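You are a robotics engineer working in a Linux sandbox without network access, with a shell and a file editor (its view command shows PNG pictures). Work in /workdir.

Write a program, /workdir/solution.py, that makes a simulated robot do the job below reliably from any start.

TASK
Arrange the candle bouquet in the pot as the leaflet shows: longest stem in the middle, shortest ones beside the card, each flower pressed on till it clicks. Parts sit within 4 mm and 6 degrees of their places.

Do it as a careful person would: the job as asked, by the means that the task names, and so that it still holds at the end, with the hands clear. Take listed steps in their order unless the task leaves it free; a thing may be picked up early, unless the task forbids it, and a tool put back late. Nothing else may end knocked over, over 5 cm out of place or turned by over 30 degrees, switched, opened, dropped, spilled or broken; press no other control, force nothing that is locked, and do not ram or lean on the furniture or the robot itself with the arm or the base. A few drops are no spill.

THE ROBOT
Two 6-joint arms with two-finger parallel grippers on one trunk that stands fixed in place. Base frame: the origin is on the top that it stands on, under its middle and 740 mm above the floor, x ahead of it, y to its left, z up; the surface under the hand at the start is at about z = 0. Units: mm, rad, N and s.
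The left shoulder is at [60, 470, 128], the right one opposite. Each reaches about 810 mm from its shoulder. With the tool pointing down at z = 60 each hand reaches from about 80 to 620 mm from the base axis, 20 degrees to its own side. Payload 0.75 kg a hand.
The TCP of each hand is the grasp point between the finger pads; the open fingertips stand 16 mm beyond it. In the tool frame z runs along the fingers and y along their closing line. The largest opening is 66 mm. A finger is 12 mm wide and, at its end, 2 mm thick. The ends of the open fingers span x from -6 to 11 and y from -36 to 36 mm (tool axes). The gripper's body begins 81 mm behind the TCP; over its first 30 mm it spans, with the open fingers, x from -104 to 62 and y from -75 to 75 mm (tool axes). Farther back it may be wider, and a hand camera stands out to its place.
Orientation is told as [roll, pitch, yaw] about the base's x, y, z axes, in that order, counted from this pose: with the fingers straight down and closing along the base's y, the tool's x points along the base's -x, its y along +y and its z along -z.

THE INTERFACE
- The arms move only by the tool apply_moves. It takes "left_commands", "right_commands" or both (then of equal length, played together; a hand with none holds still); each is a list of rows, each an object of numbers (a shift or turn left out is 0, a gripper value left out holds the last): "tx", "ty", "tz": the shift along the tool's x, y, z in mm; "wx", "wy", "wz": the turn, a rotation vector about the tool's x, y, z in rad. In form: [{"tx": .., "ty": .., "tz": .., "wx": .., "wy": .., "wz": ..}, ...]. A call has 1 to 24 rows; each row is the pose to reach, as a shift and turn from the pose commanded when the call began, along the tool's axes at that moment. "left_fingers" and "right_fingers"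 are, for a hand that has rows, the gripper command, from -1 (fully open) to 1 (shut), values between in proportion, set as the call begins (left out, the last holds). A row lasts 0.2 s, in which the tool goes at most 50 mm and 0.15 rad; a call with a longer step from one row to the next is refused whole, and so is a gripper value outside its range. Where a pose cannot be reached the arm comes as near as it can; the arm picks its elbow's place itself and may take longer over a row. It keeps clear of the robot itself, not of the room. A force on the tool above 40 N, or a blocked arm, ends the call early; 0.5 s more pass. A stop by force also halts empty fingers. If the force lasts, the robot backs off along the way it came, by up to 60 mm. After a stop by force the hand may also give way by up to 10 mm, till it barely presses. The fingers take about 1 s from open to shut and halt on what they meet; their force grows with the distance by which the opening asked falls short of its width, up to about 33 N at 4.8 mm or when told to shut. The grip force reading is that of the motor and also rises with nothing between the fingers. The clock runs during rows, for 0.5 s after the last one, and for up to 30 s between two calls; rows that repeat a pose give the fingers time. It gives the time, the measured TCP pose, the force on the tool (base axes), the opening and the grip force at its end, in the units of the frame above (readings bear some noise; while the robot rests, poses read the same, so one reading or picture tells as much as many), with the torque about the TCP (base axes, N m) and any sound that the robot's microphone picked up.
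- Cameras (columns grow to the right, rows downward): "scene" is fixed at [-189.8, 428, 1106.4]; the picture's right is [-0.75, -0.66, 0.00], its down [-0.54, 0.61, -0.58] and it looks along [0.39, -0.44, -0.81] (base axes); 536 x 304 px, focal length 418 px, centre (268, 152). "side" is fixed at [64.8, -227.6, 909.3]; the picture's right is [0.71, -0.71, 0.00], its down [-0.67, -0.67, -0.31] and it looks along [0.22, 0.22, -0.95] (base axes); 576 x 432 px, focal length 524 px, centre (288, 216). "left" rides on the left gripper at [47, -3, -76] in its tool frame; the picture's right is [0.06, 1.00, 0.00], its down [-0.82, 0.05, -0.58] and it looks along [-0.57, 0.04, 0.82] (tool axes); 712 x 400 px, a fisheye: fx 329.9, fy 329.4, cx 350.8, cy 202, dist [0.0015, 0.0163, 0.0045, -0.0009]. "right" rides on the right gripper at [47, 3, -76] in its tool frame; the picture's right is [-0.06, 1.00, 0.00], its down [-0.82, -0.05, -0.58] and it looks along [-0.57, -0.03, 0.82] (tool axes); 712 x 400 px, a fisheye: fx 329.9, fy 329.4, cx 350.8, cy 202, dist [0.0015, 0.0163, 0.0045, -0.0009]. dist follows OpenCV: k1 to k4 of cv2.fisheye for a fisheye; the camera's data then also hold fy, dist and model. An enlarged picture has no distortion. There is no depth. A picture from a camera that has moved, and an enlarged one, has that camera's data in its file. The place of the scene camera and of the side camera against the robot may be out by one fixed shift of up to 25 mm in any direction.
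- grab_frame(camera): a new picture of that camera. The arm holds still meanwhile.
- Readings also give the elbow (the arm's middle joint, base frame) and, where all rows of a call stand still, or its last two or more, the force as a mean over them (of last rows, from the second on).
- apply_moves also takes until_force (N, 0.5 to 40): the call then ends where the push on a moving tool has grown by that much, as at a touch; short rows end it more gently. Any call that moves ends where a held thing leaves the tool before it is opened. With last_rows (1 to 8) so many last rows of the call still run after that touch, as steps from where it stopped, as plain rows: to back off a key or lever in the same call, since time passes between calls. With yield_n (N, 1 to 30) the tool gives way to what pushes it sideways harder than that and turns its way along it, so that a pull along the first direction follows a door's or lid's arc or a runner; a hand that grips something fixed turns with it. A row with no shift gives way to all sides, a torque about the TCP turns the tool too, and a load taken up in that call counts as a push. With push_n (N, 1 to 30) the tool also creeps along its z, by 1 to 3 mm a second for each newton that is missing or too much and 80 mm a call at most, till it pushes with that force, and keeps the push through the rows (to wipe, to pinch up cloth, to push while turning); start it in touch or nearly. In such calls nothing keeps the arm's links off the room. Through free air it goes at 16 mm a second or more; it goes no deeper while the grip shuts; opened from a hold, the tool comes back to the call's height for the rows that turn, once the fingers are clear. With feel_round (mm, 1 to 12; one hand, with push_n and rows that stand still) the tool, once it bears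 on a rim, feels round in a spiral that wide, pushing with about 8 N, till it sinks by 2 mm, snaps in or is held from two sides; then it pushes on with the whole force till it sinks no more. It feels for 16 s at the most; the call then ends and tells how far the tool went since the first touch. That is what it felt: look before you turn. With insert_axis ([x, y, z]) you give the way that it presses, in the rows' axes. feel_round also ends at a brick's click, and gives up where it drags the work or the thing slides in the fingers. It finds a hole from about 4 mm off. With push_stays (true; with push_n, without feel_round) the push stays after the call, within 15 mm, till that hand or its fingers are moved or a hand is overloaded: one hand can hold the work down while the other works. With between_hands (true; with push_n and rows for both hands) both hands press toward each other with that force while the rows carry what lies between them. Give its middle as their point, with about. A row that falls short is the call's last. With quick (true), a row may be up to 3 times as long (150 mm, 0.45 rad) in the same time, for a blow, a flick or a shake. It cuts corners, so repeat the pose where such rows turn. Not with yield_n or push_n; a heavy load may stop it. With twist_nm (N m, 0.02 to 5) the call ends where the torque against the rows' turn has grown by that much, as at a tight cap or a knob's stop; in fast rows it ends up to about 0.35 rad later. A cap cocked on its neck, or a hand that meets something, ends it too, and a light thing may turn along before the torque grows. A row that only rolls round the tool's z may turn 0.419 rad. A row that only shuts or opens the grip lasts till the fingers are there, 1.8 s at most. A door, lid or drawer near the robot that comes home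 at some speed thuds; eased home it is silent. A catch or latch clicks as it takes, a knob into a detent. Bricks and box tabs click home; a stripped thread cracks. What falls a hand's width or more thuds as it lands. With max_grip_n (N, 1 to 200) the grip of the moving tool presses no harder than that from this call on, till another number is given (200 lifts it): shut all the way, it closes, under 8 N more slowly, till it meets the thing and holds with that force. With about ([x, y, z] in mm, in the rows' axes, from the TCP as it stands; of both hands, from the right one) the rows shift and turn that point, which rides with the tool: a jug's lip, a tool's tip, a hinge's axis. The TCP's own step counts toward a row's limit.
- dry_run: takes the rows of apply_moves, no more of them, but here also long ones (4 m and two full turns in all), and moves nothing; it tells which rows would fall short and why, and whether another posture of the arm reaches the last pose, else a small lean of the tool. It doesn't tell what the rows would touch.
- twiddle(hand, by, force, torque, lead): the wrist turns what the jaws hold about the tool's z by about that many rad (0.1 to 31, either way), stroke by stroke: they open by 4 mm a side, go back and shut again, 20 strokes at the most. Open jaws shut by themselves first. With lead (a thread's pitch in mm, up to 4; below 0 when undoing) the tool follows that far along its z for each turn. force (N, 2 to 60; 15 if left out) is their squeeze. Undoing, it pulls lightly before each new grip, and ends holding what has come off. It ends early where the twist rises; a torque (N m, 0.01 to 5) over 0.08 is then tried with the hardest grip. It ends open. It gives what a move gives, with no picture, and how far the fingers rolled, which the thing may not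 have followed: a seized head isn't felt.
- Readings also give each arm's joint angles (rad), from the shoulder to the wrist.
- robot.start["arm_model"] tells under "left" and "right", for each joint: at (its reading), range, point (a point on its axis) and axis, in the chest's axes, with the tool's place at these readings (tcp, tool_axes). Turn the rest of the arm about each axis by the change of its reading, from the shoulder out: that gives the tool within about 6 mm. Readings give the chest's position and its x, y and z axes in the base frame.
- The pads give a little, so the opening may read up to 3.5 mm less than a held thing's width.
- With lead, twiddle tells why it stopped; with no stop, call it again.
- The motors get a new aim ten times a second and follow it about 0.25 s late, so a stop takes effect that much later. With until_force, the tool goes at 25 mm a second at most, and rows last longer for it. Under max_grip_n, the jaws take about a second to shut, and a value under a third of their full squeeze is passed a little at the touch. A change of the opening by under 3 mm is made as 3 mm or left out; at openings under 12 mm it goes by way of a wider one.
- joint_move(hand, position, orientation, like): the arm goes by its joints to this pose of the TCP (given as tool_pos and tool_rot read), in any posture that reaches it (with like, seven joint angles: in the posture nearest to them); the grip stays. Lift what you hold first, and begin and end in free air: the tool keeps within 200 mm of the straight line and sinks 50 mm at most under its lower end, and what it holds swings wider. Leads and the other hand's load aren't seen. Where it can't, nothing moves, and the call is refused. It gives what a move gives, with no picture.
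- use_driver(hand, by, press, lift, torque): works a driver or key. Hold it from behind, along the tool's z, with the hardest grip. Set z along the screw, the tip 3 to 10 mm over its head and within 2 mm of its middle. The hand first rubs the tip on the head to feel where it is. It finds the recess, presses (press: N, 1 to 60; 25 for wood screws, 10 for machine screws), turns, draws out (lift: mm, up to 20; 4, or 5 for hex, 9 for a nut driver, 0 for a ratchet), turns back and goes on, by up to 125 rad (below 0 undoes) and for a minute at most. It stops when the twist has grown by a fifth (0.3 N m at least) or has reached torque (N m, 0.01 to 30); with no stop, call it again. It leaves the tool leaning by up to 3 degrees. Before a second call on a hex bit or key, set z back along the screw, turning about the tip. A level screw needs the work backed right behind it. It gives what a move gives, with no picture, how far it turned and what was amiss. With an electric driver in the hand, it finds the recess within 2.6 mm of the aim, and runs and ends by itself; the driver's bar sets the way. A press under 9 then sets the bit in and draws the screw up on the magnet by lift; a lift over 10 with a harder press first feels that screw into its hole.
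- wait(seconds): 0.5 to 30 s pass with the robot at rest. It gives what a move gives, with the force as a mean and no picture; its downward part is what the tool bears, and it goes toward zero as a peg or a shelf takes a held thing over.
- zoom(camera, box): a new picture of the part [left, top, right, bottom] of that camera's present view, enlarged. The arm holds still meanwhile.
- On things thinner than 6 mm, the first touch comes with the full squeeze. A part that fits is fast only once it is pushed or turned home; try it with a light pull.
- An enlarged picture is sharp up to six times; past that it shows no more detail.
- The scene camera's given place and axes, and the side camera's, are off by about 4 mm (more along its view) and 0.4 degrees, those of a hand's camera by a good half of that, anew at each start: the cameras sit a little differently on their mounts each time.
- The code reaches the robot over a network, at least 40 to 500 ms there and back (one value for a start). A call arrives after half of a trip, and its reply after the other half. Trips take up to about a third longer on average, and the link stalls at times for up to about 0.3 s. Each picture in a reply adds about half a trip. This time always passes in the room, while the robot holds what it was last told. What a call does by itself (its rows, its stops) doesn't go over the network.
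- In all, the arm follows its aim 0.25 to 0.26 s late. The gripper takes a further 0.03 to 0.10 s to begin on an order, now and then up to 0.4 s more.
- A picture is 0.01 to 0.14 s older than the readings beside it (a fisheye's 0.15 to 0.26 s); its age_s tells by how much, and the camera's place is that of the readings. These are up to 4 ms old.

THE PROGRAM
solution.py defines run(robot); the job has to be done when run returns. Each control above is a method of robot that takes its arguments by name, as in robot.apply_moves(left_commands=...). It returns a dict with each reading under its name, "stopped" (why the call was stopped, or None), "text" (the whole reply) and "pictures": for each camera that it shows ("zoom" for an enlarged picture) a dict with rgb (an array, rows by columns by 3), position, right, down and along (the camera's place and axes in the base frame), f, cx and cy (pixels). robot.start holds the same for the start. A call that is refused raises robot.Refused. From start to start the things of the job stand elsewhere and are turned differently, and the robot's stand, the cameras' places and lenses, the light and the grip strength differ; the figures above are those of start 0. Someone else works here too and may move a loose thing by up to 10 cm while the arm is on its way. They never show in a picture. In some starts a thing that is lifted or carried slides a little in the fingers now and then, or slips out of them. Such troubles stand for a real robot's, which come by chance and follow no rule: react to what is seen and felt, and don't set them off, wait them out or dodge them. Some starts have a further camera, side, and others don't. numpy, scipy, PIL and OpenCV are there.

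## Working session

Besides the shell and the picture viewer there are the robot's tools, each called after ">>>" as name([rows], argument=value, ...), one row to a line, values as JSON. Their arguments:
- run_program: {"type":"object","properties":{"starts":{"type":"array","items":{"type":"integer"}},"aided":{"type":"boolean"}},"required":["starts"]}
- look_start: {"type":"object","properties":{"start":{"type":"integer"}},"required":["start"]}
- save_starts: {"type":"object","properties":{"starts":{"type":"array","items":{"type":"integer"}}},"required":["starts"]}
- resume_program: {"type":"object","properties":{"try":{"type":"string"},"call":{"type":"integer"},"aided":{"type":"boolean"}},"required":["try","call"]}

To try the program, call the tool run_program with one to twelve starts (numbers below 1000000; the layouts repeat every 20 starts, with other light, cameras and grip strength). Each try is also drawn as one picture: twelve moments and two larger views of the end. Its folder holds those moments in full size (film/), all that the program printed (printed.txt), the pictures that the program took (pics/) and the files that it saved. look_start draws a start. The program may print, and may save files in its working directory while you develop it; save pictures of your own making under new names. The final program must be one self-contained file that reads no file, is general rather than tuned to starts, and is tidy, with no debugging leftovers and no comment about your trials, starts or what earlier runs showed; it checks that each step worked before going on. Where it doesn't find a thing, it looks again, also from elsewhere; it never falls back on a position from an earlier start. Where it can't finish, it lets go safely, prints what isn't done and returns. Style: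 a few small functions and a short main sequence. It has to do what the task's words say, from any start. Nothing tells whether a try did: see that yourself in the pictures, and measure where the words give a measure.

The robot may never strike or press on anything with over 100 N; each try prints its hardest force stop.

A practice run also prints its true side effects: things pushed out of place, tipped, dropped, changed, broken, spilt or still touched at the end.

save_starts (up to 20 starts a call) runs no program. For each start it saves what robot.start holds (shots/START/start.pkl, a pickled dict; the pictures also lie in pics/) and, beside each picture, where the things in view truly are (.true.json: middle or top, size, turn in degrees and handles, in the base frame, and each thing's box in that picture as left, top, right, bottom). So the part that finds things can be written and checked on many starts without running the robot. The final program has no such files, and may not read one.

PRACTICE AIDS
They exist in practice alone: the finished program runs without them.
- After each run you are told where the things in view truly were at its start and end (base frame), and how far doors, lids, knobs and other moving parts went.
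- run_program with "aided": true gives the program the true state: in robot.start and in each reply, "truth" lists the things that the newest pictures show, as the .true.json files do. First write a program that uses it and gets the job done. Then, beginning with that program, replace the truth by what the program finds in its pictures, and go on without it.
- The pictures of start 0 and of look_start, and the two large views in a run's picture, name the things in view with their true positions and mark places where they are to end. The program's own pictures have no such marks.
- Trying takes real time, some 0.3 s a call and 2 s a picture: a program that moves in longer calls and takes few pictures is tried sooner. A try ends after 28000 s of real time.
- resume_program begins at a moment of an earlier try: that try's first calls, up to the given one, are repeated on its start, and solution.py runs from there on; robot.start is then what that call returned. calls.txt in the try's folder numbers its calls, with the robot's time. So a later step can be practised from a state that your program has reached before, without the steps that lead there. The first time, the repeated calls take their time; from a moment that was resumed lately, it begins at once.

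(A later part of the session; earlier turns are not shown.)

```bash
cd /workdir && cat src/i_work.py
```

```text
# ---------------------------------------------------------------- the work

def approach(room, arm, tool, offset):
    """Travel to the pose offset from the tool pose, in the posture that was rated for it."""
    travel(room, arm, arm.solve(offset, arm.solve(tool, np.zeros(6))))


def seize(room, move):
    """Close in on the part by the hand's own camera and grip it."""
    arm, part, grasp = move.arm, move.part, move.grasp
    park(room, room.other(arm))
    arm.width = grasp.width
    arm.grip(grasp.width + SPARE)
    approach(room, arm, part.pose @ grasp.tool, part.pose @ grasp.tool @ rise(-50))
    for back in (22, 0):
        watch(room, room.other(arm))
        view = View(room, arm, corners(part))
        part.pose, match, _ = fit(part, [view], [2, 1, .005, .02], part.kind.centre, reaches=(6, 4, 3, 2, 1.5))
        if match < .2:
            raise Trouble(f'the {part.kind.name} is not where it was')
        tool = part.pose @ grasp.tool @ rise(-back)
        arm.settle(tool, -15 * tool[:3, 2], 3 if back else 1.2)
    arm.grip(0)
    arm.grip(0)
    if not arm.holds():
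        raise Trouble(f'the {part.kind.name} is not between the fingers')


def take(room, move):
    """Grip the part and lift it straight up."""
    room.tried.append(move.arm)
    seize(room, move)
    room.loose.remove(move.part)
    arm, start = move.arm, move.arm.tool()
    arm.load = Thing(move.part.kind, inv(start) @ move.part.pose)
    for height in 8, 22, 45:
        arm.slide(rise(height) @ start, 4)
    watch(room, room.other(arm))


def margins(room, arm, goal):
    """By what margin the arm can set its load down at goal, for each turn of the load."""
    return rate(room, arm, arm.load, goal, [Grasp(inv(arm.load.pose), arm.width, 0)])[0]


def hover(room, arm, goal, height):
    """Carry the load to height over goal, turned as suits the arm best."""
    park(room, room.other(arm))
    free = margins(room, arm, goal)
    if free.max() < -2:
        raise Trouble(f'the {arm.load.kind.name} cannot be set down as it is held')
    arm.load.pose = arm.load.pose @ inv(arm.load.kind.turns[free.argmax()])
    tool = goal @ inv(arm.load.pose)
    approach(room, arm, tool, rise(height) @ tool)


def let_go(arm):
    """Open the fingers and draw back; return the thing that they held."""
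    part, arm.load = arm.load and Thing(arm.load.kind, arm.tool() @ arm.load.pose), None
    for opening in arm.read('finger_gap') + 4, arm.width + SPARE:
        arm.grip(min(opening, OPEN))
    arm.slide(arm.tool() @ rise(-45), 6)
    return part


def put_down(room, arm, spot=None):
    """Put the load on the table: on the spot given, or where that is easiest."""
    if spot is None:
        spot = max(free_spots(room, arm.load.kind, 16), key=lambda spot: margins(room, arm, spot).max() + 3 * spot[2, 2])
    hover(room, arm, spot, 30)
    arm.lower(spot @ inv(arm.load.pose), 10)
    room.loose.append(let_go(arm))
    park(room, arm)


def support(room, place):
    return room.placed[STEM_UNDER[place]] if place in STEM_UNDER else room.pot


def entry(room, place):
    """The pose of a part as it meets its hole or its peg."""
    pose = room.pot.pose @ place.pose @ rise(DEPTH)
    if place in STEM_UNDER:
        stem = support(room, place)
        pose[:3, 3] = carry(stem.pose, [[0, 0, stem.kind.length]])[0]
    return pose


def two_views(room, arm, things, slopes, frame=None):
    first = look(room, arm, things, slopes, frame=frame)
    return [first, look(room, arm, things, slopes, [first.pose], frame)]


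def find_again(room, thing, views):
    """Correct the place of the pot, or of a stem in it, by the views."""
    if thing is room.pot:
        pose, match, _ = fit(thing, views, [3, .01, 1e-4, .02], shake=1.5)
    else:
        pose, match, _ = fit(thing, views, [3, 1, .01, .001], thing.kind.length, shake=1)
    if match < .35:
        raise Trouble(f'the {thing.kind.name} is not where it was')
    if thing is room.pot:
        move_pot(room, pose)
    thing.pose = pose


def in_hand(load, grip, views):
    """The load as the views show it, gripped at this height of it. It may have slid in the fingers."""
    is_flower = load.kind in FLOWERS
    held, match = best_fit([load], views, [3, 3, .003 if is_flower else .05, .05], grip, reaches=(5, 8, 5, 3, 2, 1.5))
    slid, better = best_fit([load] if is_flower or match > .6 else slips(load), views, [6, 6, .2, .1], grip,
                            reaches=(16, 8, 5, 3, 2, 1.5))
    if better > match + .1 and (not is_flower or slid.pose[:3, 2] @ load.pose[:3, 2] < .992):
        held, match = slid, better
    if match < .35:
        raise Trouble(f'the {load.kind.name} is not in the hand as it was')
    return held


def measure(room, arm, place):
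    """Let the other hand see the load over its place, and correct both; tell how large the correction is."""
    (load,), under, gate = room.held(), support(room, place), entry(room, place)
    before = gate @ inv(arm.load.pose)
    frame = np.r_[corners(load), corners(under)[6:] if under is room.pot else carry(gate, lathe((9, -50)))]
    views = two_views(room, room.other(arm), [load, under], (20, 45) if under is room.pot else (0, 25), frame)
    find_again(room, under, views)
    for view in views:
        view.pose = arm.tool() @ inv(view.other_tool) @ view.pose
    arm.load.pose = inv(arm.tool()) @ in_hand(*room.held(), inv(arm.load.pose)[2, 3], views).pose
    return norm(untwist(inv(entry(room, place)) @ before @ arm.load.pose) * [1, 1, .4, 40, 40, 20])


def line_up(room, arm, place):
    """Bring the load to just over its entry, and correct its pose till the pictures agree with it."""
    correction = np.inf
    for _ in range(6):
        close = correction < 8
        if close:
            arm.settle(entry(room, place) @ rise(7) @ inv(arm.load.pose), [0, 0, 15], 1.5)
        else:
            hover(room, arm, release_pose(room, place), 25 + (PEG if place in STEM_UNDER else DEPTH - SHORT_BY))
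        correction = measure(room, arm, place)
        if close and correction < 2.5:
            return arm.settle(entry(room, place) @ rise(5) @ inv(arm.load.pose), [0, 0, 15], .8, 4)
    raise Trouble(f'the {place.kind.name} does not come into line')


def set_in(room, arm, place):
    """Lower a stem or the card into its hole."""
    tool = release_pose(room, place) @ inv(arm.load.pose)
    if arm.lower(tool, 12, 4) > 8:
        arm.feel()
    if arm.tool()[2, 3] - tool[2, 3] > 8:
        raise Trouble(f'the {place.kind.name} does not go into its hole')


def press_on(room, arm, place):
    """Slide a flower onto its peg and press till it clicks; then ease off, with the stem upright."""
    room.readings['clicked'] = False
    home = entry(room, place) @ rise(-PEG) @ inv(arm.load.pose)
    if arm.lower(rise(2) @ home, 12, 3) > 4:
        raise Trouble(f'the {place.kind.name} does not go onto its peg')
    arm.lower(rise(-15) @ home, 36, 3)
    if not room.readings['clicked']:
        raise Trouble(f'the {place.kind.name} does not click')
    room.readings['clicked'] = False
    arm.creep(rise(1) @ release_pose(room, place) @ inv(arm.load.pose))


def check(room, arm, place):
    """By what shift a placed part is off its place, as this arm's camera sees it."""
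    part = room.placed[place]
    views = two_views(room, arm, [part, room.pot], (20, 40), np.r_[corners(part), corners(room.pot)[6:]])
    find_again(room, room.pot, views)
    part.pose, match, _ = fit(part, views, [3, 3, .015 if place in STEM_UNDER else .04, .04], part.kind.centre)
    if match < .3 or part.pose[2, 2] < np.cos(np.radians(6)):
        raise Trouble(f'the {part.kind.name} is not in its place')
    return part.middle - Thing(place.kind, room.pot.pose @ place.pose).middle


def deliver(room, arm, place):
    """Put the load in its place, let go, and see that it stays there."""
    line_up(room, arm, place)
    (press_on if place in STEM_UNDER else set_in)(room, arm, place)
    room.placed[place], room.setbacks, room.tried = Thing(place.kind, room.pot.pose @ place.pose), 0, []
    let_go(arm)
    park(room, arm)
    check(room, room.other(arm), place)


def straighten(room, flower, lean):
    """Stand a leaning flower upright by closing the fingers on it where it should be."""
    moves = []
    for arm in room.arms:
        for grasp, margins in zip(flower.kind.grasps, rate(room, arm, flower, flower.pose, flower.kind.grasps)):
            for tool, margin in zip(flower.kind.turns @ grasp.tool, margins):
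                closing = (flower.pose @ tool)[:3, 1]
                merit = margin - grasp.cost - 3 * max(5 - margin, 0) - 2 * norm(np.cross(closing, lean))
                moves.append(Move(merit, arm, flower, replace(grasp, tool=tool @ shift([0, -closing @ lean, 0]))))
    move = max(moves, key=lambda move: move.merit)
    if move.merit < -10:
        raise Trouble(f'the {flower.kind.name} leans and cannot be reached')
    seize(room, move)
    tool = move.arm.tool()
    across = lean - tool[:3, 1] * (tool[:3, 1] @ lean)
    if norm(across) > 1.2:
        move.arm.creep(shift(-across) @ tool)
    let_go(move.arm)
    park(room, move.arm)


def review(room):
    """The holes are loose enough to let a tall flower lean out of its place; straighten those that do, the peony last."""
    arm, further = room.arms[int(room.pot.middle[1] < 0)], {place: np.zeros(3) for place in TALL}
    for _ in range(12):
        park(room, room.other(arm))
        leans = [(place, lean) for place in TALL if norm(lean := check(room, arm, place) * [1, 1, 0]) > 2.8]
        if not leans:
            return
        place, lean = leans[-1]
        straighten(room, room.placed[place], .9 * lean + further[place])
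        further[place] += .2 * lean
    raise Trouble('a flower keeps leaning')


def turn_pot(room, merit_of):
    """Pull the pot round by one of its stems, and find it anew."""
    move, angle = plan_turn(room, merit_of)
    if room.home is None:
        room.home = room.pot.pose
    seize(room, move)
    hold = shift(-move.part.middle) @ move.arm.tool()
    for _ in range(8):
        move_pot(room, pulled(room, move.place, angle / 8).pot.pose)
        move.arm.slide(shift(move.part.middle) @ hold, 4)
    move.arm.slide(move.arm.tool(), 4)      # take the strain off the arm
    let_go(move.arm)
    survey(room)


def next_place(room):
    """The place that is due, and the parts for it; of two places alike, the one farther from the parts."""
    kind = next(place.kind for place in PLACES if place not in room.placed)
    parts = [part for part in room.loose if part.kind is kind]
    places = [place for place in PLACES if place.kind is kind and place not in room.placed]
    return max(places, key=lambda place: sum(norm(release_pose(room, place)[:3, 3] - part.middle) for part in parts)), parts


def work(room):
    """Make one move towards the finished bouquet."""
    place, parts = next_place(room)
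    for arm in room.arms:
        if arm.load and arm.load.kind is place.kind and room.setbacks % 3:
            return deliver(room, arm, place)
        if arm.load:
            return put_down(room, arm)
    if not parts:
        raise Trouble(f'no {place.kind.name} is to be seen')
    if place.kind is CARD and slot_merit(room) < 0:
        return turn_pot(room, slot_merit)
    part = max(parts, key=lambda part: best_move(room, part, release_pose(room, place)).merit)
    inspect(room, part)
    move = plan(room, part, place)
    if move.merit < -18:
        raise Trouble(f'the {part.kind.name} cannot be brought to its place')
    take(room, move)
    if move.place:
        deliver(room, move.arm, place)
    else:
        put_down(room, move.arm, move.spot)


def attempt(step, *arguments):
    """Whether a step worked; if not, say why."""
    try:
        step(*arguments)
        return True
    except Trouble as trouble:
        print(f'Trouble: {trouble}.')
        return False


def back_out(room, arm):
    """After a trouble, draw the hand away from the things."""
    near = room.safety(arm, arm.q[None])[0] < 18
    if arm.load and arm.holds():
        if near:
            arm.slide(rise(40) @ arm.tool(), 6)
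    elif near or arm.load and arm.read('finger_gap') > 1:
        let_go(arm)
    else:
        arm.load = None


def arrange(room):
    """Look at the table, and do what is left to do."""
    survey(room)
    for _ in range(3 * len(PLACES)):
        if len(room.placed) < len(PLACES):
            work(room)
        elif room.home is not None and home_merit(room) < 0:
            turn_pot(room, home_merit)
        else:
            return review(room)
    raise Trouble('the parts do not come to their places')


def run(robot):
    room = Room(robot)
    while not (finished := attempt(arrange, room)) and room.setbacks < 6:
        room.setbacks += 1
        for arm in room.arms:
            attempt(back_out, room, arm)
    for arm in room.arms:
        attempt(back_out, room, arm)
        if arm.load:
            attempt(put_down, room, arm)
        attempt(park, room, arm)
    undone = [place.kind.name for place in PLACES if place not in room.placed] or ['the last check of the flowers']
    print('The bouquet is finished.' if finished else f"Not done: {', '.join(undone)}.")
```

```bash
cd /workdir && cat src/a_geometry.py src/b_kit.py
```

```text
"""Arrange the candle bouquet in the pot, in the order of the leaflet.

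Both arms are calibrated on the pot and the parts are found with the hand cameras.
Each part is then carried over its place, lined up in pictures from two sides, set
in, and looked at again. Lengths are in mm; a pose is a 4 x 4 matrix.
"""
from contextlib import suppress
from copy import copy
from dataclasses import dataclass, replace
from itertools import product

import cv2
import numpy as np
from numpy.linalg import inv, norm
from scipy import ndimage
from scipy.optimize import least_squares
from scipy.sparse.csgraph import dijkstra
from scipy.spatial.distance import cdist
from scipy.spatial.transform import Rotation

RANDOM = np.random.default_rng(0)


class Trouble(Exception):
    """A step did not work."""


class NoWay(Trouble):
    """An arm cannot get to where it should."""


class Refusal(Trouble):
    """The robot did not make a move."""


# ---------------------------------------------------------------- geometry

def unit(v):
    return v / (norm(v, axis=-1, keepdims=True) + 1e-12)


def shift(v):
    pose = np.tile(np.eye(4), np.shape(v)[:-1] + (1, 1))
    pose[..., :3, 3] = v
    return pose


def rise(height):
    return shift(np.multiply.outer(height, [0, 0, 1]))


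def spin(angle, i=0, j=1):
    pose = np.tile(np.eye(4), np.shape(angle) + (1, 1))
    pose[..., i, i] = pose[..., j, j] = np.cos(angle)
    pose[..., j, i], pose[..., i, j] = np.sin(angle), -np.sin(angle)
    return pose


def pitch(angle):
    return spin(angle, 2, 0)


def twist(v):
    """The pose with this shift and rotation vector."""
    pose = shift(v[:3])
    pose[:3, :3] = cv2.Rodrigues(np.array(v[3:], float))[0]
    return pose


def untwist(pose):
    return np.concatenate([pose[..., :3, 3], Rotation.from_matrix(pose[..., :3, :3]).as_rotvec()], -1)


def carry(pose, points):
    return np.asarray(points, float) @ np.swapaxes(pose[..., :3, :3], -1, -2) + pose[..., None, :3, 3]


def pointing(origin, axis):
    """The pose at origin with its z along axis and its y level."""
    lean = np.arctan2(norm(axis[:2]), axis[2])
    return shift(origin) @ spin(np.arctan2(axis[1], axis[0])) @ pitch(lean)


def nearest_turn(pose, other):
    """pose, turned about its z to be as like other as it can."""
    m = inv(pose) @ other
    return pose @ spin(np.arctan2(m[1, 0] - m[0, 1], m[0, 0] + m[1, 1]))


def grid(*axes):
    return np.stack(np.meshgrid(*axes, indexing='ij'), -1)


# ---------------------------------------------------------------- the kit

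@dataclass(eq=False)
class Kind:
    """A sort of thing. Its origin is at its foot (the pot's: on its top), z along its axis."""
    name: str
    colour: str
    shapes: list                # (colour, convex pieces whose joint outline shows in it)
    solids: list                # (radius, z0, z1) or (half x, half y, z0, z1)
    length: float = 0
    centre: float = 0           # the height of its bulk
    turns: np.ndarray = None    # the turns about z that leave it as it is
    grasps: list = None
    ragged: tuple = (0, 0)      # the heights between which leaves or petals blur its outline


@dataclass(eq=False)
class Grasp:
    tool: np.ndarray            # in the thing's axes
    width: float
    cost: float


@dataclass(eq=False)
class Thing:
    kind: Kind
    pose: np.ndarray

    @property
    def middle(self):
        return (self.pose @ rise(self.kind.centre))[:3, 3]

    @property
    def points(self):
        return carry(self.pose, np.vstack([piece for _, pieces in self.kind.shapes for piece in pieces]))


def lathe(*profile):
    """Points of a solid of revolution, from (radius, height) pairs."""
    a = np.linspace(0, 2 * np.pi, 36, endpoint=False)
    return np.vstack([np.c_[r * np.cos(a), r * np.sin(a), 0 * a + z] for r, z in profile])


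def brick(x, y, *heights):
    return grid([-x, x], [-y, y], heights).reshape(-1, 3)


def pinches(at, tilts, depth, width, cost=0):
    """Grasps along y of the pose at, leaning by tilts (degrees) from pointing down its z."""
    return [Grasp(at @ pitch(np.pi - np.radians(tilt)) @ spin(roll) @ shift([-3.7, 0, -depth]), width,
                  cost + abs(tilt - 25) / 30) for tilt, roll in product(tilts, (0, np.pi))]


TURNS = spin(np.radians(np.arange(0, 360, 10)))


def stem(name, top):
    pieces = [lathe((2.2, 0), (3.5, 1.3), (3.5, 10), (3.5, 20), (3.5, top - 18)),
              lathe((3.5, top - 18), (8, top - 11), (8, top - 9)), lathe((2.5, top - 9), (2.5, top - 1.5), (1.6, top))]
    solids = [(3.5, 0, top), (8, top - 25, top - 9), (12, top - 19, top - 12)]
    grasps = []
    for z in range(37, top - 35, 4 if top < 100 else 12):
        grasps += pinches(rise(z), (45, 55, 65, 75, 90), 7, 7, z / 100) + pinches(rise(z), (70, 90), 12.5, 7, 1.5)
    for z in 5, 20, top - 4:        # only for a stem that has fallen close beside something
        grasps += pinches(rise(z), range(30, 151, 30), 12.5, 7, 5)
    return Kind(name, 'green', [('green', pieces)], solids, top, top / 2, TURNS, grasps, (top - 33, top - 11.5))


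def flower(name, colour, top, waist, *profile):
    radius = max(r for r, _ in profile)
    solids = [(radius, 6, profile[-1][1]), (radius - 6, 0, top)]
    grasps = pinches(rise(waist), range(0, 141, 10), 6, 2 * radius)
    return Kind(name, colour, [(colour, [lathe(*profile)])], solids, top, .44 * top, TURNS, grasps, (profile[1][1] + .3, top))


def greeting_pick():
    edges = rise(52) @ spin(np.pi / 2)
    grasps = pinches(edges, (20, 25, 30, 40, 50, 60, 75, 90), 10, 42) + pinches(edges, (60, 75, 90), 14, 42, 1)
    grasps += pinches(rise(54), range(0, 81, 20), 7, 4)
    shapes = [('white', [brick(21, 2, 39, 64)]), ('stick', [np.r_[brick(4, 1, 0), brick(5, 2, 1, 39)]])]
    return Kind('greeting pick', 'white', shapes, [(21, 2, 39, 64), (5, 2, 0, 39)], 64, 52, TURNS[::18], grasps)


def hole(x, y):
    return 'hole', [lathe((3.78, -1.83)) + [x, y, 0], lathe((5.4, 0)) + [x, y, 0]]


def slot(x, y):
    return 'hole', [brick(5.3, 2.3, -1.3) + [x, y, 0], brick(6.6, 3.6, 0) + [x, y, 0]]


LONG, MEDIUM, SHORT = stem('long stem', 160), stem('medium stem', 122), stem('short stem', 84)
PEONY = flower('peony', 'pink', 39, 19, (11.2, 0), (22.2, 8.8), (23.1, 14), (23.3, 20), (22.1, 26), (20.3, 30))
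TULIP = flower('tulip', 'purple', 45, 18, (10.2, 0), (15.9, 10.1), (16.6, 17), (16.5, 24), (15.4, 31), (12.2, 38))
ROSE = flower('rose', 'yellow', 37, 17, (10.6, 0), (18.2, 9.5), (19, 15), (19.1, 21), (18, 27), (17.5, 29.3))
FLOWERS, CARD = (PEONY, TULIP, ROSE), greeting_pick()
HOLES = [(LONG, PEONY, 0, 4), (MEDIUM, TULIP, 34, 32), (MEDIUM, TULIP, -34, 32),
         (SHORT, ROSE, 38, -20), (SHORT, ROSE, -38, -20)]
SLOT, DEPTH, SHORT_BY, PEG, POT_TOP = (0, -46), 30, 8, 9, 75
POT_BODY = Kind('pot', 'clay', [('clay', [lathe((61.9, -72.6), (62, -3.3), (58.7, 0))])], [(62, -POT_TOP, 0)])
POT = Kind('pot', 'clay', POT_BODY.shapes + [slot(*SLOT)] + [hole(x, y) for *_, x, y in HOLES], POT_BODY.solids)
BLOCK = Kind('block', 'wood', [('wood', [brick(85, 55, 0, 26)])], [(89, 59, 0, 28)], 28, 14)
# The parts in the leaflet's order, each with its place in the pot's axes.
PLACES = [Thing(stem, shift([x, y, -DEPTH])) for stem, _, x, y in HOLES]
PLACES += [Thing(flower, shift([x, y, stem.length - DEPTH - PEG])) for stem, flower, x, y in HOLES]
PLACES += [Thing(CARD, shift([*SLOT, -DEPTH]))]
STEM_UNDER, TALL = dict(zip(PLACES[5:10], PLACES)), PLACES[5:8]
# The pot is turned by these stems, gripped low. It then turns about a point TRAIL behind its middle.
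HANDLES, LOW_GRASPS, TRAIL = PLACES[1:3], pinches(rise(46), (45, 55, 65, 75), 7, 7), 66
# The parts as the kit holds them, in the block's axes.
SEATS = [Thing(kind, shift([x, y, 6]) @ spin(np.pi / 2)) for kind, x, y in
         [(LONG, 60, 30), (MEDIUM, 0, 28), (MEDIUM, 60, -28), (SHORT, -60, 28), (SHORT, 0, -28), (CARD, -60, -28)]]


def distance(thing, points):
    """How far the points are from the thing's surface."""
    back = inv(thing.pose).astype(np.float32)
    x, y, z = (back[:3, :3] @ points.reshape(-1, 3).T.astype(np.float32) + back[:3, 3:])
    radial, result = np.sqrt(x * x + y * y), np.inf
    for *half, z0, z1 in thing.kind.solids:
        side = radial - half[0] if len(half) == 1 else np.maximum(abs(x) - half[0], abs(y) - half[1])
        end = np.maximum(z0 - z, z - z1)
        corner = np.sqrt(side * side + end * end)
        result = np.minimum(result, np.where((side > 0) & (end > 0), corner, np.maximum(side, end)))
    return result.reshape(points.shape[:-1])
```

```bash
cd /workdir && cat src/c_arm.py src/d_move.py
```

```text
# ---------------------------------------------------------------- an arm

SIDES = {'left': -1, 'right': 1}
LOWEST = np.array([-3.0, -1.75, 0.5, -2.95, -1.75, -2.95])     # a straighter elbow may flip over
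HIGHEST = np.array([3.0, 1.17, 3.0, 2.95, 2.1, 2.95])
SAG = np.array([0, 16, 6, 0, 2, 0]) / 1e3               # how far the joints rest beyond their command
FRICTION = np.array([3, 13, 5, 3.5, 3.5, 3.5]) / 1e3    # how far they trail it
# The spread of what calibration finds: joint zeros, base, wrist give, camera place and turn.
SPREAD = np.r_[np.radians([1, 1, 1, 3, 3, 3]), 6, 6, 6, np.radians([.4, .4]), 2, 2, 2, np.radians([.3] * 3)]
DOWNWARD = np.diag([-1., 1, -1])
REST = np.array([.35, -.3, 1.5, 0, 1.8, -1.2])         # out of the way, with the table in view
OPEN, SPARE = 66, 16                                    # the widest opening; by how much it exceeds a part


def links(side, q):
    """The poses of the elbow, the wrist and the tool at joint angles q."""
    q = np.moveaxis(q, -1, 0)
    elbow = shift([60, -470 * side, 128]) @ spin(side * q[0]) @ pitch(q[1]) @ shift([60, 0, 300]) @ pitch(q[2])
    wrist = elbow @ rise(300) @ spin(side * q[3])
    return elbow, wrist, wrist @ pitch(q[4]) @ spin(side * q[5]) @ rise(199.8)


def joints(side, tool, near):
    """The joint angles for a tool pose, with the wrist turned over if that is nearer to near."""
    x, y, z = np.moveaxis(tool[..., :3, 3] - 199.8 * tool[..., :3, 2] - [60, -470 * side, 128], -1, 0)
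    upper, crook, heading = np.hypot(60, 300), np.arctan2(60, 300), np.arctan2(y, x)
    bend = np.arccos(np.clip((x * x + y * y + z * z - upper ** 2 - 300 ** 2) / (600 * upper), -1, 1))
    lift = np.arctan2(np.hypot(x, y), z) - np.arctan2(300 * np.sin(bend), upper + 300 * np.cos(bend))
    m = pitch(-lift - bend) @ spin(-heading) @ tool
    q = np.stack([side * heading, lift - crook, bend + crook, side * np.arctan2(m[..., 1, 2], m[..., 0, 2]),
                  np.arccos(np.clip(m[..., 2, 2], -1, 1)), side * np.arctan2(m[..., 2, 1], -m[..., 2, 0])], -1)
    over = q * [1, 1, 1, 1, -1, 1] - np.pi * np.sign(q) * [0, 0, 0, 1, 0, 1]
    here, there = (norm(v - near, axis=-1) + 9 * (slack(v) < 0) for v in (q, over))
    return np.where((there < here)[..., None], over, q)


def slack(q):
    """How far the joints are from their limits."""
    return np.minimum(q - LOWEST, HIGHEST - q).min(-1)


def hand_balls(gap):
    """Balls (x, y, z, radius) that fill the hand, in the tool's axes."""
    balls = [(-1.5, y, -86, 23) for y in range(-57, 58, 19)]
    balls += [(-80, 0, -111, 37), (-45, 0, -108, 24), (47, 0, -81, 16), (28, 0, -81, 14),
              (-9, 0, -125, 38), (-9, 0, -160, 38), (0, 0, -200, 44)]
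    for z in (15.3, 10, 4, -3, -11, -21, -33, -46, -60):
        radius = min(1 + .2 * (16.5 - z), 14)
        x0, x1 = np.interp(z, [-72, -47, 16.5], [-22, -29, -1.2]), np.interp(z, [-72, -48, -33, 16.5], [22, 29, 19.5, 8.7])
        balls += [(x, s * (gap / 2 + radius), z, radius) for x in np.linspace(x0 + .8 * radius, x1 - .8 * radius, 3)
                  for s in (-1, 1)]
    return np.array(balls)


def lens(picture):
    pose = shift(picture['position'])
    pose[:3, :3] = np.c_[picture['right'], picture['down'], picture['along']]
    return pose


class Arm:
    def __init__(self, robot, hand, readings):
        self.robot, self.hand, self.side, self.readings = robot, hand, SIDES[hand], readings
        self.camera = robot.start['pictures'][hand]
        self.mount = inv(self.reading()) @ lens(self.camera)
        self.calibration, self.bias = np.zeros(len(SPREAD)), np.zeros(6)
        self.command, self.opening = self.q - SAG, OPEN
        self.load = None        # the thing held, with its pose in the tool's axes
        self.width = 0          # of what the fingers hold
        self.white = None       # the camera's colour cast

    def read(self, name):
        return self.readings[f'{self.hand}_{name}']

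    def reading(self):
        pose = shift(self.read('tool_pos'))
        pose[:3, :3] = Rotation.from_euler('xyz', self.read('tool_rot')).as_matrix() @ DOWNWARD
        return pose

    @property
    def q(self):
        return joints(self.side, self.reading(), np.delete(self.read('joint angles'), 2))

    def play(self, q, calibration):
        """By how much the joints truly stand beyond their readings q."""
        _, wrist, tool = links(self.side, q)
        torque = np.cross(.095 * tool[..., :3, 2] - .008 * tool[..., :3, 0], [0, 0, -8.8])
        play = np.zeros(q.shape) + calibration[:6]
        play[..., 3] += (.0105 + calibration[9]) * (torque * wrist[..., :3, 2]).sum(-1) * self.side
        play[..., 4] += (.0105 + calibration[10]) * (torque * wrist[..., :3, 1]).sum(-1)
        return play

    def tool(self, q=None):
        """The true pose of the tool, now or at joint readings q."""
        q = self.q if q is None else q
        return shift(self.calibration[6:9]) @ links(self.side, q + self.play(q, self.calibration))[2]

    def eye(self, q):
        """The true pose of the camera at joint readings q."""
        return self.tool(q) @ shift(self.calibration[11:14]) @ self.mount @ twist(np.r_[0, 0, 0, self.calibration[14:]])

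    def solve(self, tool, near=None):
        """The joint readings at which the tool truly has this pose."""
        q = joints(self.side, shift(-self.calibration[6:9]) @ tool, self.command if near is None else near)
        return q - self.play(q - self.calibration[:6], self.calibration)

    def balls(self, q, gap, load=None):
        """Centres and radii of balls that fill the forearm, the hand and its load."""
        balls = hand_balls(gap)
        for *half, z0, z1 in load.kind.solids if load else ():
            radius = max(half)
            ends = min(z0 + radius, (z0 + z1) / 2), max(z1 - radius, (z0 + z1) / 2)
            centres = (load.pose @ rise(np.linspace(*ends, int((ends[1] - ends[0]) / 12) + 1)))[:, :3, 3]
            balls = np.r_[balls, np.c_[centres, [radius] * len(centres)]]
        elbow, _, tool = shift(self.calibration[6:9]) @ np.array(links(self.side, q + self.play(q, self.calibration)))
        forearm = carry(elbow, np.outer(range(0, 300, 50), [0, 0, 1]))
        return np.concatenate([forearm, carry(tool, balls[:, :3])], -2), np.r_[[42] * 6, balls[:, 3]]

    def body(self):
        """The balls (x, y, z, radius) that fill the forearm and the hand now."""
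        centres, radii = self.balls(self.q[None], self.read('finger_gap'))
        return np.c_[centres[0], radii]

    def call(self, control, **arguments):
        """Run a control of the robot; a stop or a refusal is a trouble."""
        try:
            reply = getattr(self.robot, control)(**arguments)
        except self.robot.Refused as refusal:
            raise Refusal(f'refused: {refusal}')
        self.readings.update(reply)
        self.readings['clicked'] |= 'snap' in str(reply.get('heard'))
        if reply.get('stopped'):
            self.command = self.q - SAG
            raise Trouble(reply['stopped'])
        return reply

    def swing(self, q, halvings=4):
        """Go straight in joint space; what the robot refuses as a whole, in halves."""
        pose = links(self.side, q - SAG)[2]
        try:
            self.call('joint_move', hand=self.hand, position=pose[:3, 3].tolist(), like=np.insert(q - SAG, 2, 0).tolist(),
                      orientation=Rotation.from_matrix(pose[:3, :3] @ DOWNWARD).as_euler('xyz').tolist())
        except Refusal:
            if not halvings:
                raise
            for goal in (self.q + q) / 2, q:
                self.swing(goal, halvings - 1)
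        self.command = q - SAG
        if norm((self.tool() - self.tool(q))[:3, 3]) > 40:
            raise Trouble(f'the {self.hand} arm has not arrived')

    def glide(self, way, step, rest=0, **options):
        """Command the joint angles of way in turn, in rows of about step mm."""
        start, commands = inv(links(self.side, self.command)[2]), [self.command]
        for q in way:
            move = untwist(inv(links(self.side, commands[-1])[2]) @ links(self.side, q)[2])
            count = max(norm(move[:3]), 300 * norm(move[3:])) / step
            commands += list(np.linspace(commands[-1], q, int(min(count, 20 / len(way) - 1)) + 2)[1:])
        rows = [dict(zip(('tx', 'ty', 'tz', 'wx', 'wy', 'wz'), untwist(start @ pose).tolist()))
                for pose in links(self.side, np.array(commands[1:] + commands[-1:] * rest))[2]]
        self.call('apply_moves', **{f'{self.hand}_commands': rows, f'{self.hand}_fingers': 1 - 2 * self.opening / OPEN},
                  **options)
        self.command = commands[-1]

    def grip(self, opening):
        self.opening = opening
        self.glide([self.command], 1, rest=3)

    def holds(self):
        return max(self.width - 6, .5) < self.read('finger_gap') < self.width + 4

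    def reach(self, tool):
        q = self.solve(tool)
        if slack(q) < -.04:
            raise Trouble('out of reach')
        return q

    def slide(self, tool, step=10):
        """Go straight to a pose nearby, leading each joint by its friction."""
        now = self.tool()
        move = untwist(inv(now) @ tool)
        way = np.array([self.reach(now @ twist(move * share)) for share in (.25, .5, .75, 1)])
        self.glide(way - SAG + self.bias + np.clip(way[-1] - self.q, -FRICTION, FRICTION), step, rest=2)

    def settle(self, tool, back, tolerance=1., tries=3):
        """Come to a pose from a little way back, so that every joint arrives moving."""
        q = self.reach(tool)
        run = q - self.solve(shift(back) @ tool, q)
        run = np.sign(run) * np.maximum(abs(run), 2.5 * FRICTION)
        for _ in range(tries):
            self.glide([q - run - SAG + self.bias, q - SAG + self.bias + np.sign(run) * FRICTION], 8, rest=2)
            if norm((self.tool()[:3, 3] - tool[:3, 3]) * [1, 1, .5]) < tolerance:
                return
            self.bias = np.clip(self.bias + .5 * (q - self.q), -FRICTION, FRICTION)

    def creep(self, tool):
        """Come to a pose close by without first going back, by urging on the joints that fall short."""
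        self.slide(tool, 3)
        for _ in range(10):
            if norm((self.tool()[:3, 3] - tool[:3, 3]) * [1, 1, .4]) < .7:
                return
            self.glide([self.command + .7 * (self.reach(tool) - self.q)], 2, rest=1)

    def lower(self, tool, force, step=5):
        """Sink to a pose, holding the line, till there, bearing with force or clicked; tell what height is left."""
        for _ in range(40):
            height = self.tool()[2, 3] - tool[2, 3]
            if height < 1 or self.read('force')[2] > force or self.readings['clicked']:
                break
            level, below = self.reach(rise(height) @ tool), self.reach(rise(max(height - step, 0)) @ tool)
            self.glide([self.command + .6 * (level - self.q) + below - level], 2)
        return height

    def feel(self):
        """Feel round for a hole while pressing lightly down. The robot stops the call once the tool has sunk."""
        with suppress(Trouble):
            self.glide([self.command], 1, rest=1, push_n=8, feel_round=4, insert_axis=(-self.reading()[2, :3]).tolist())
        self.command = self.q
```

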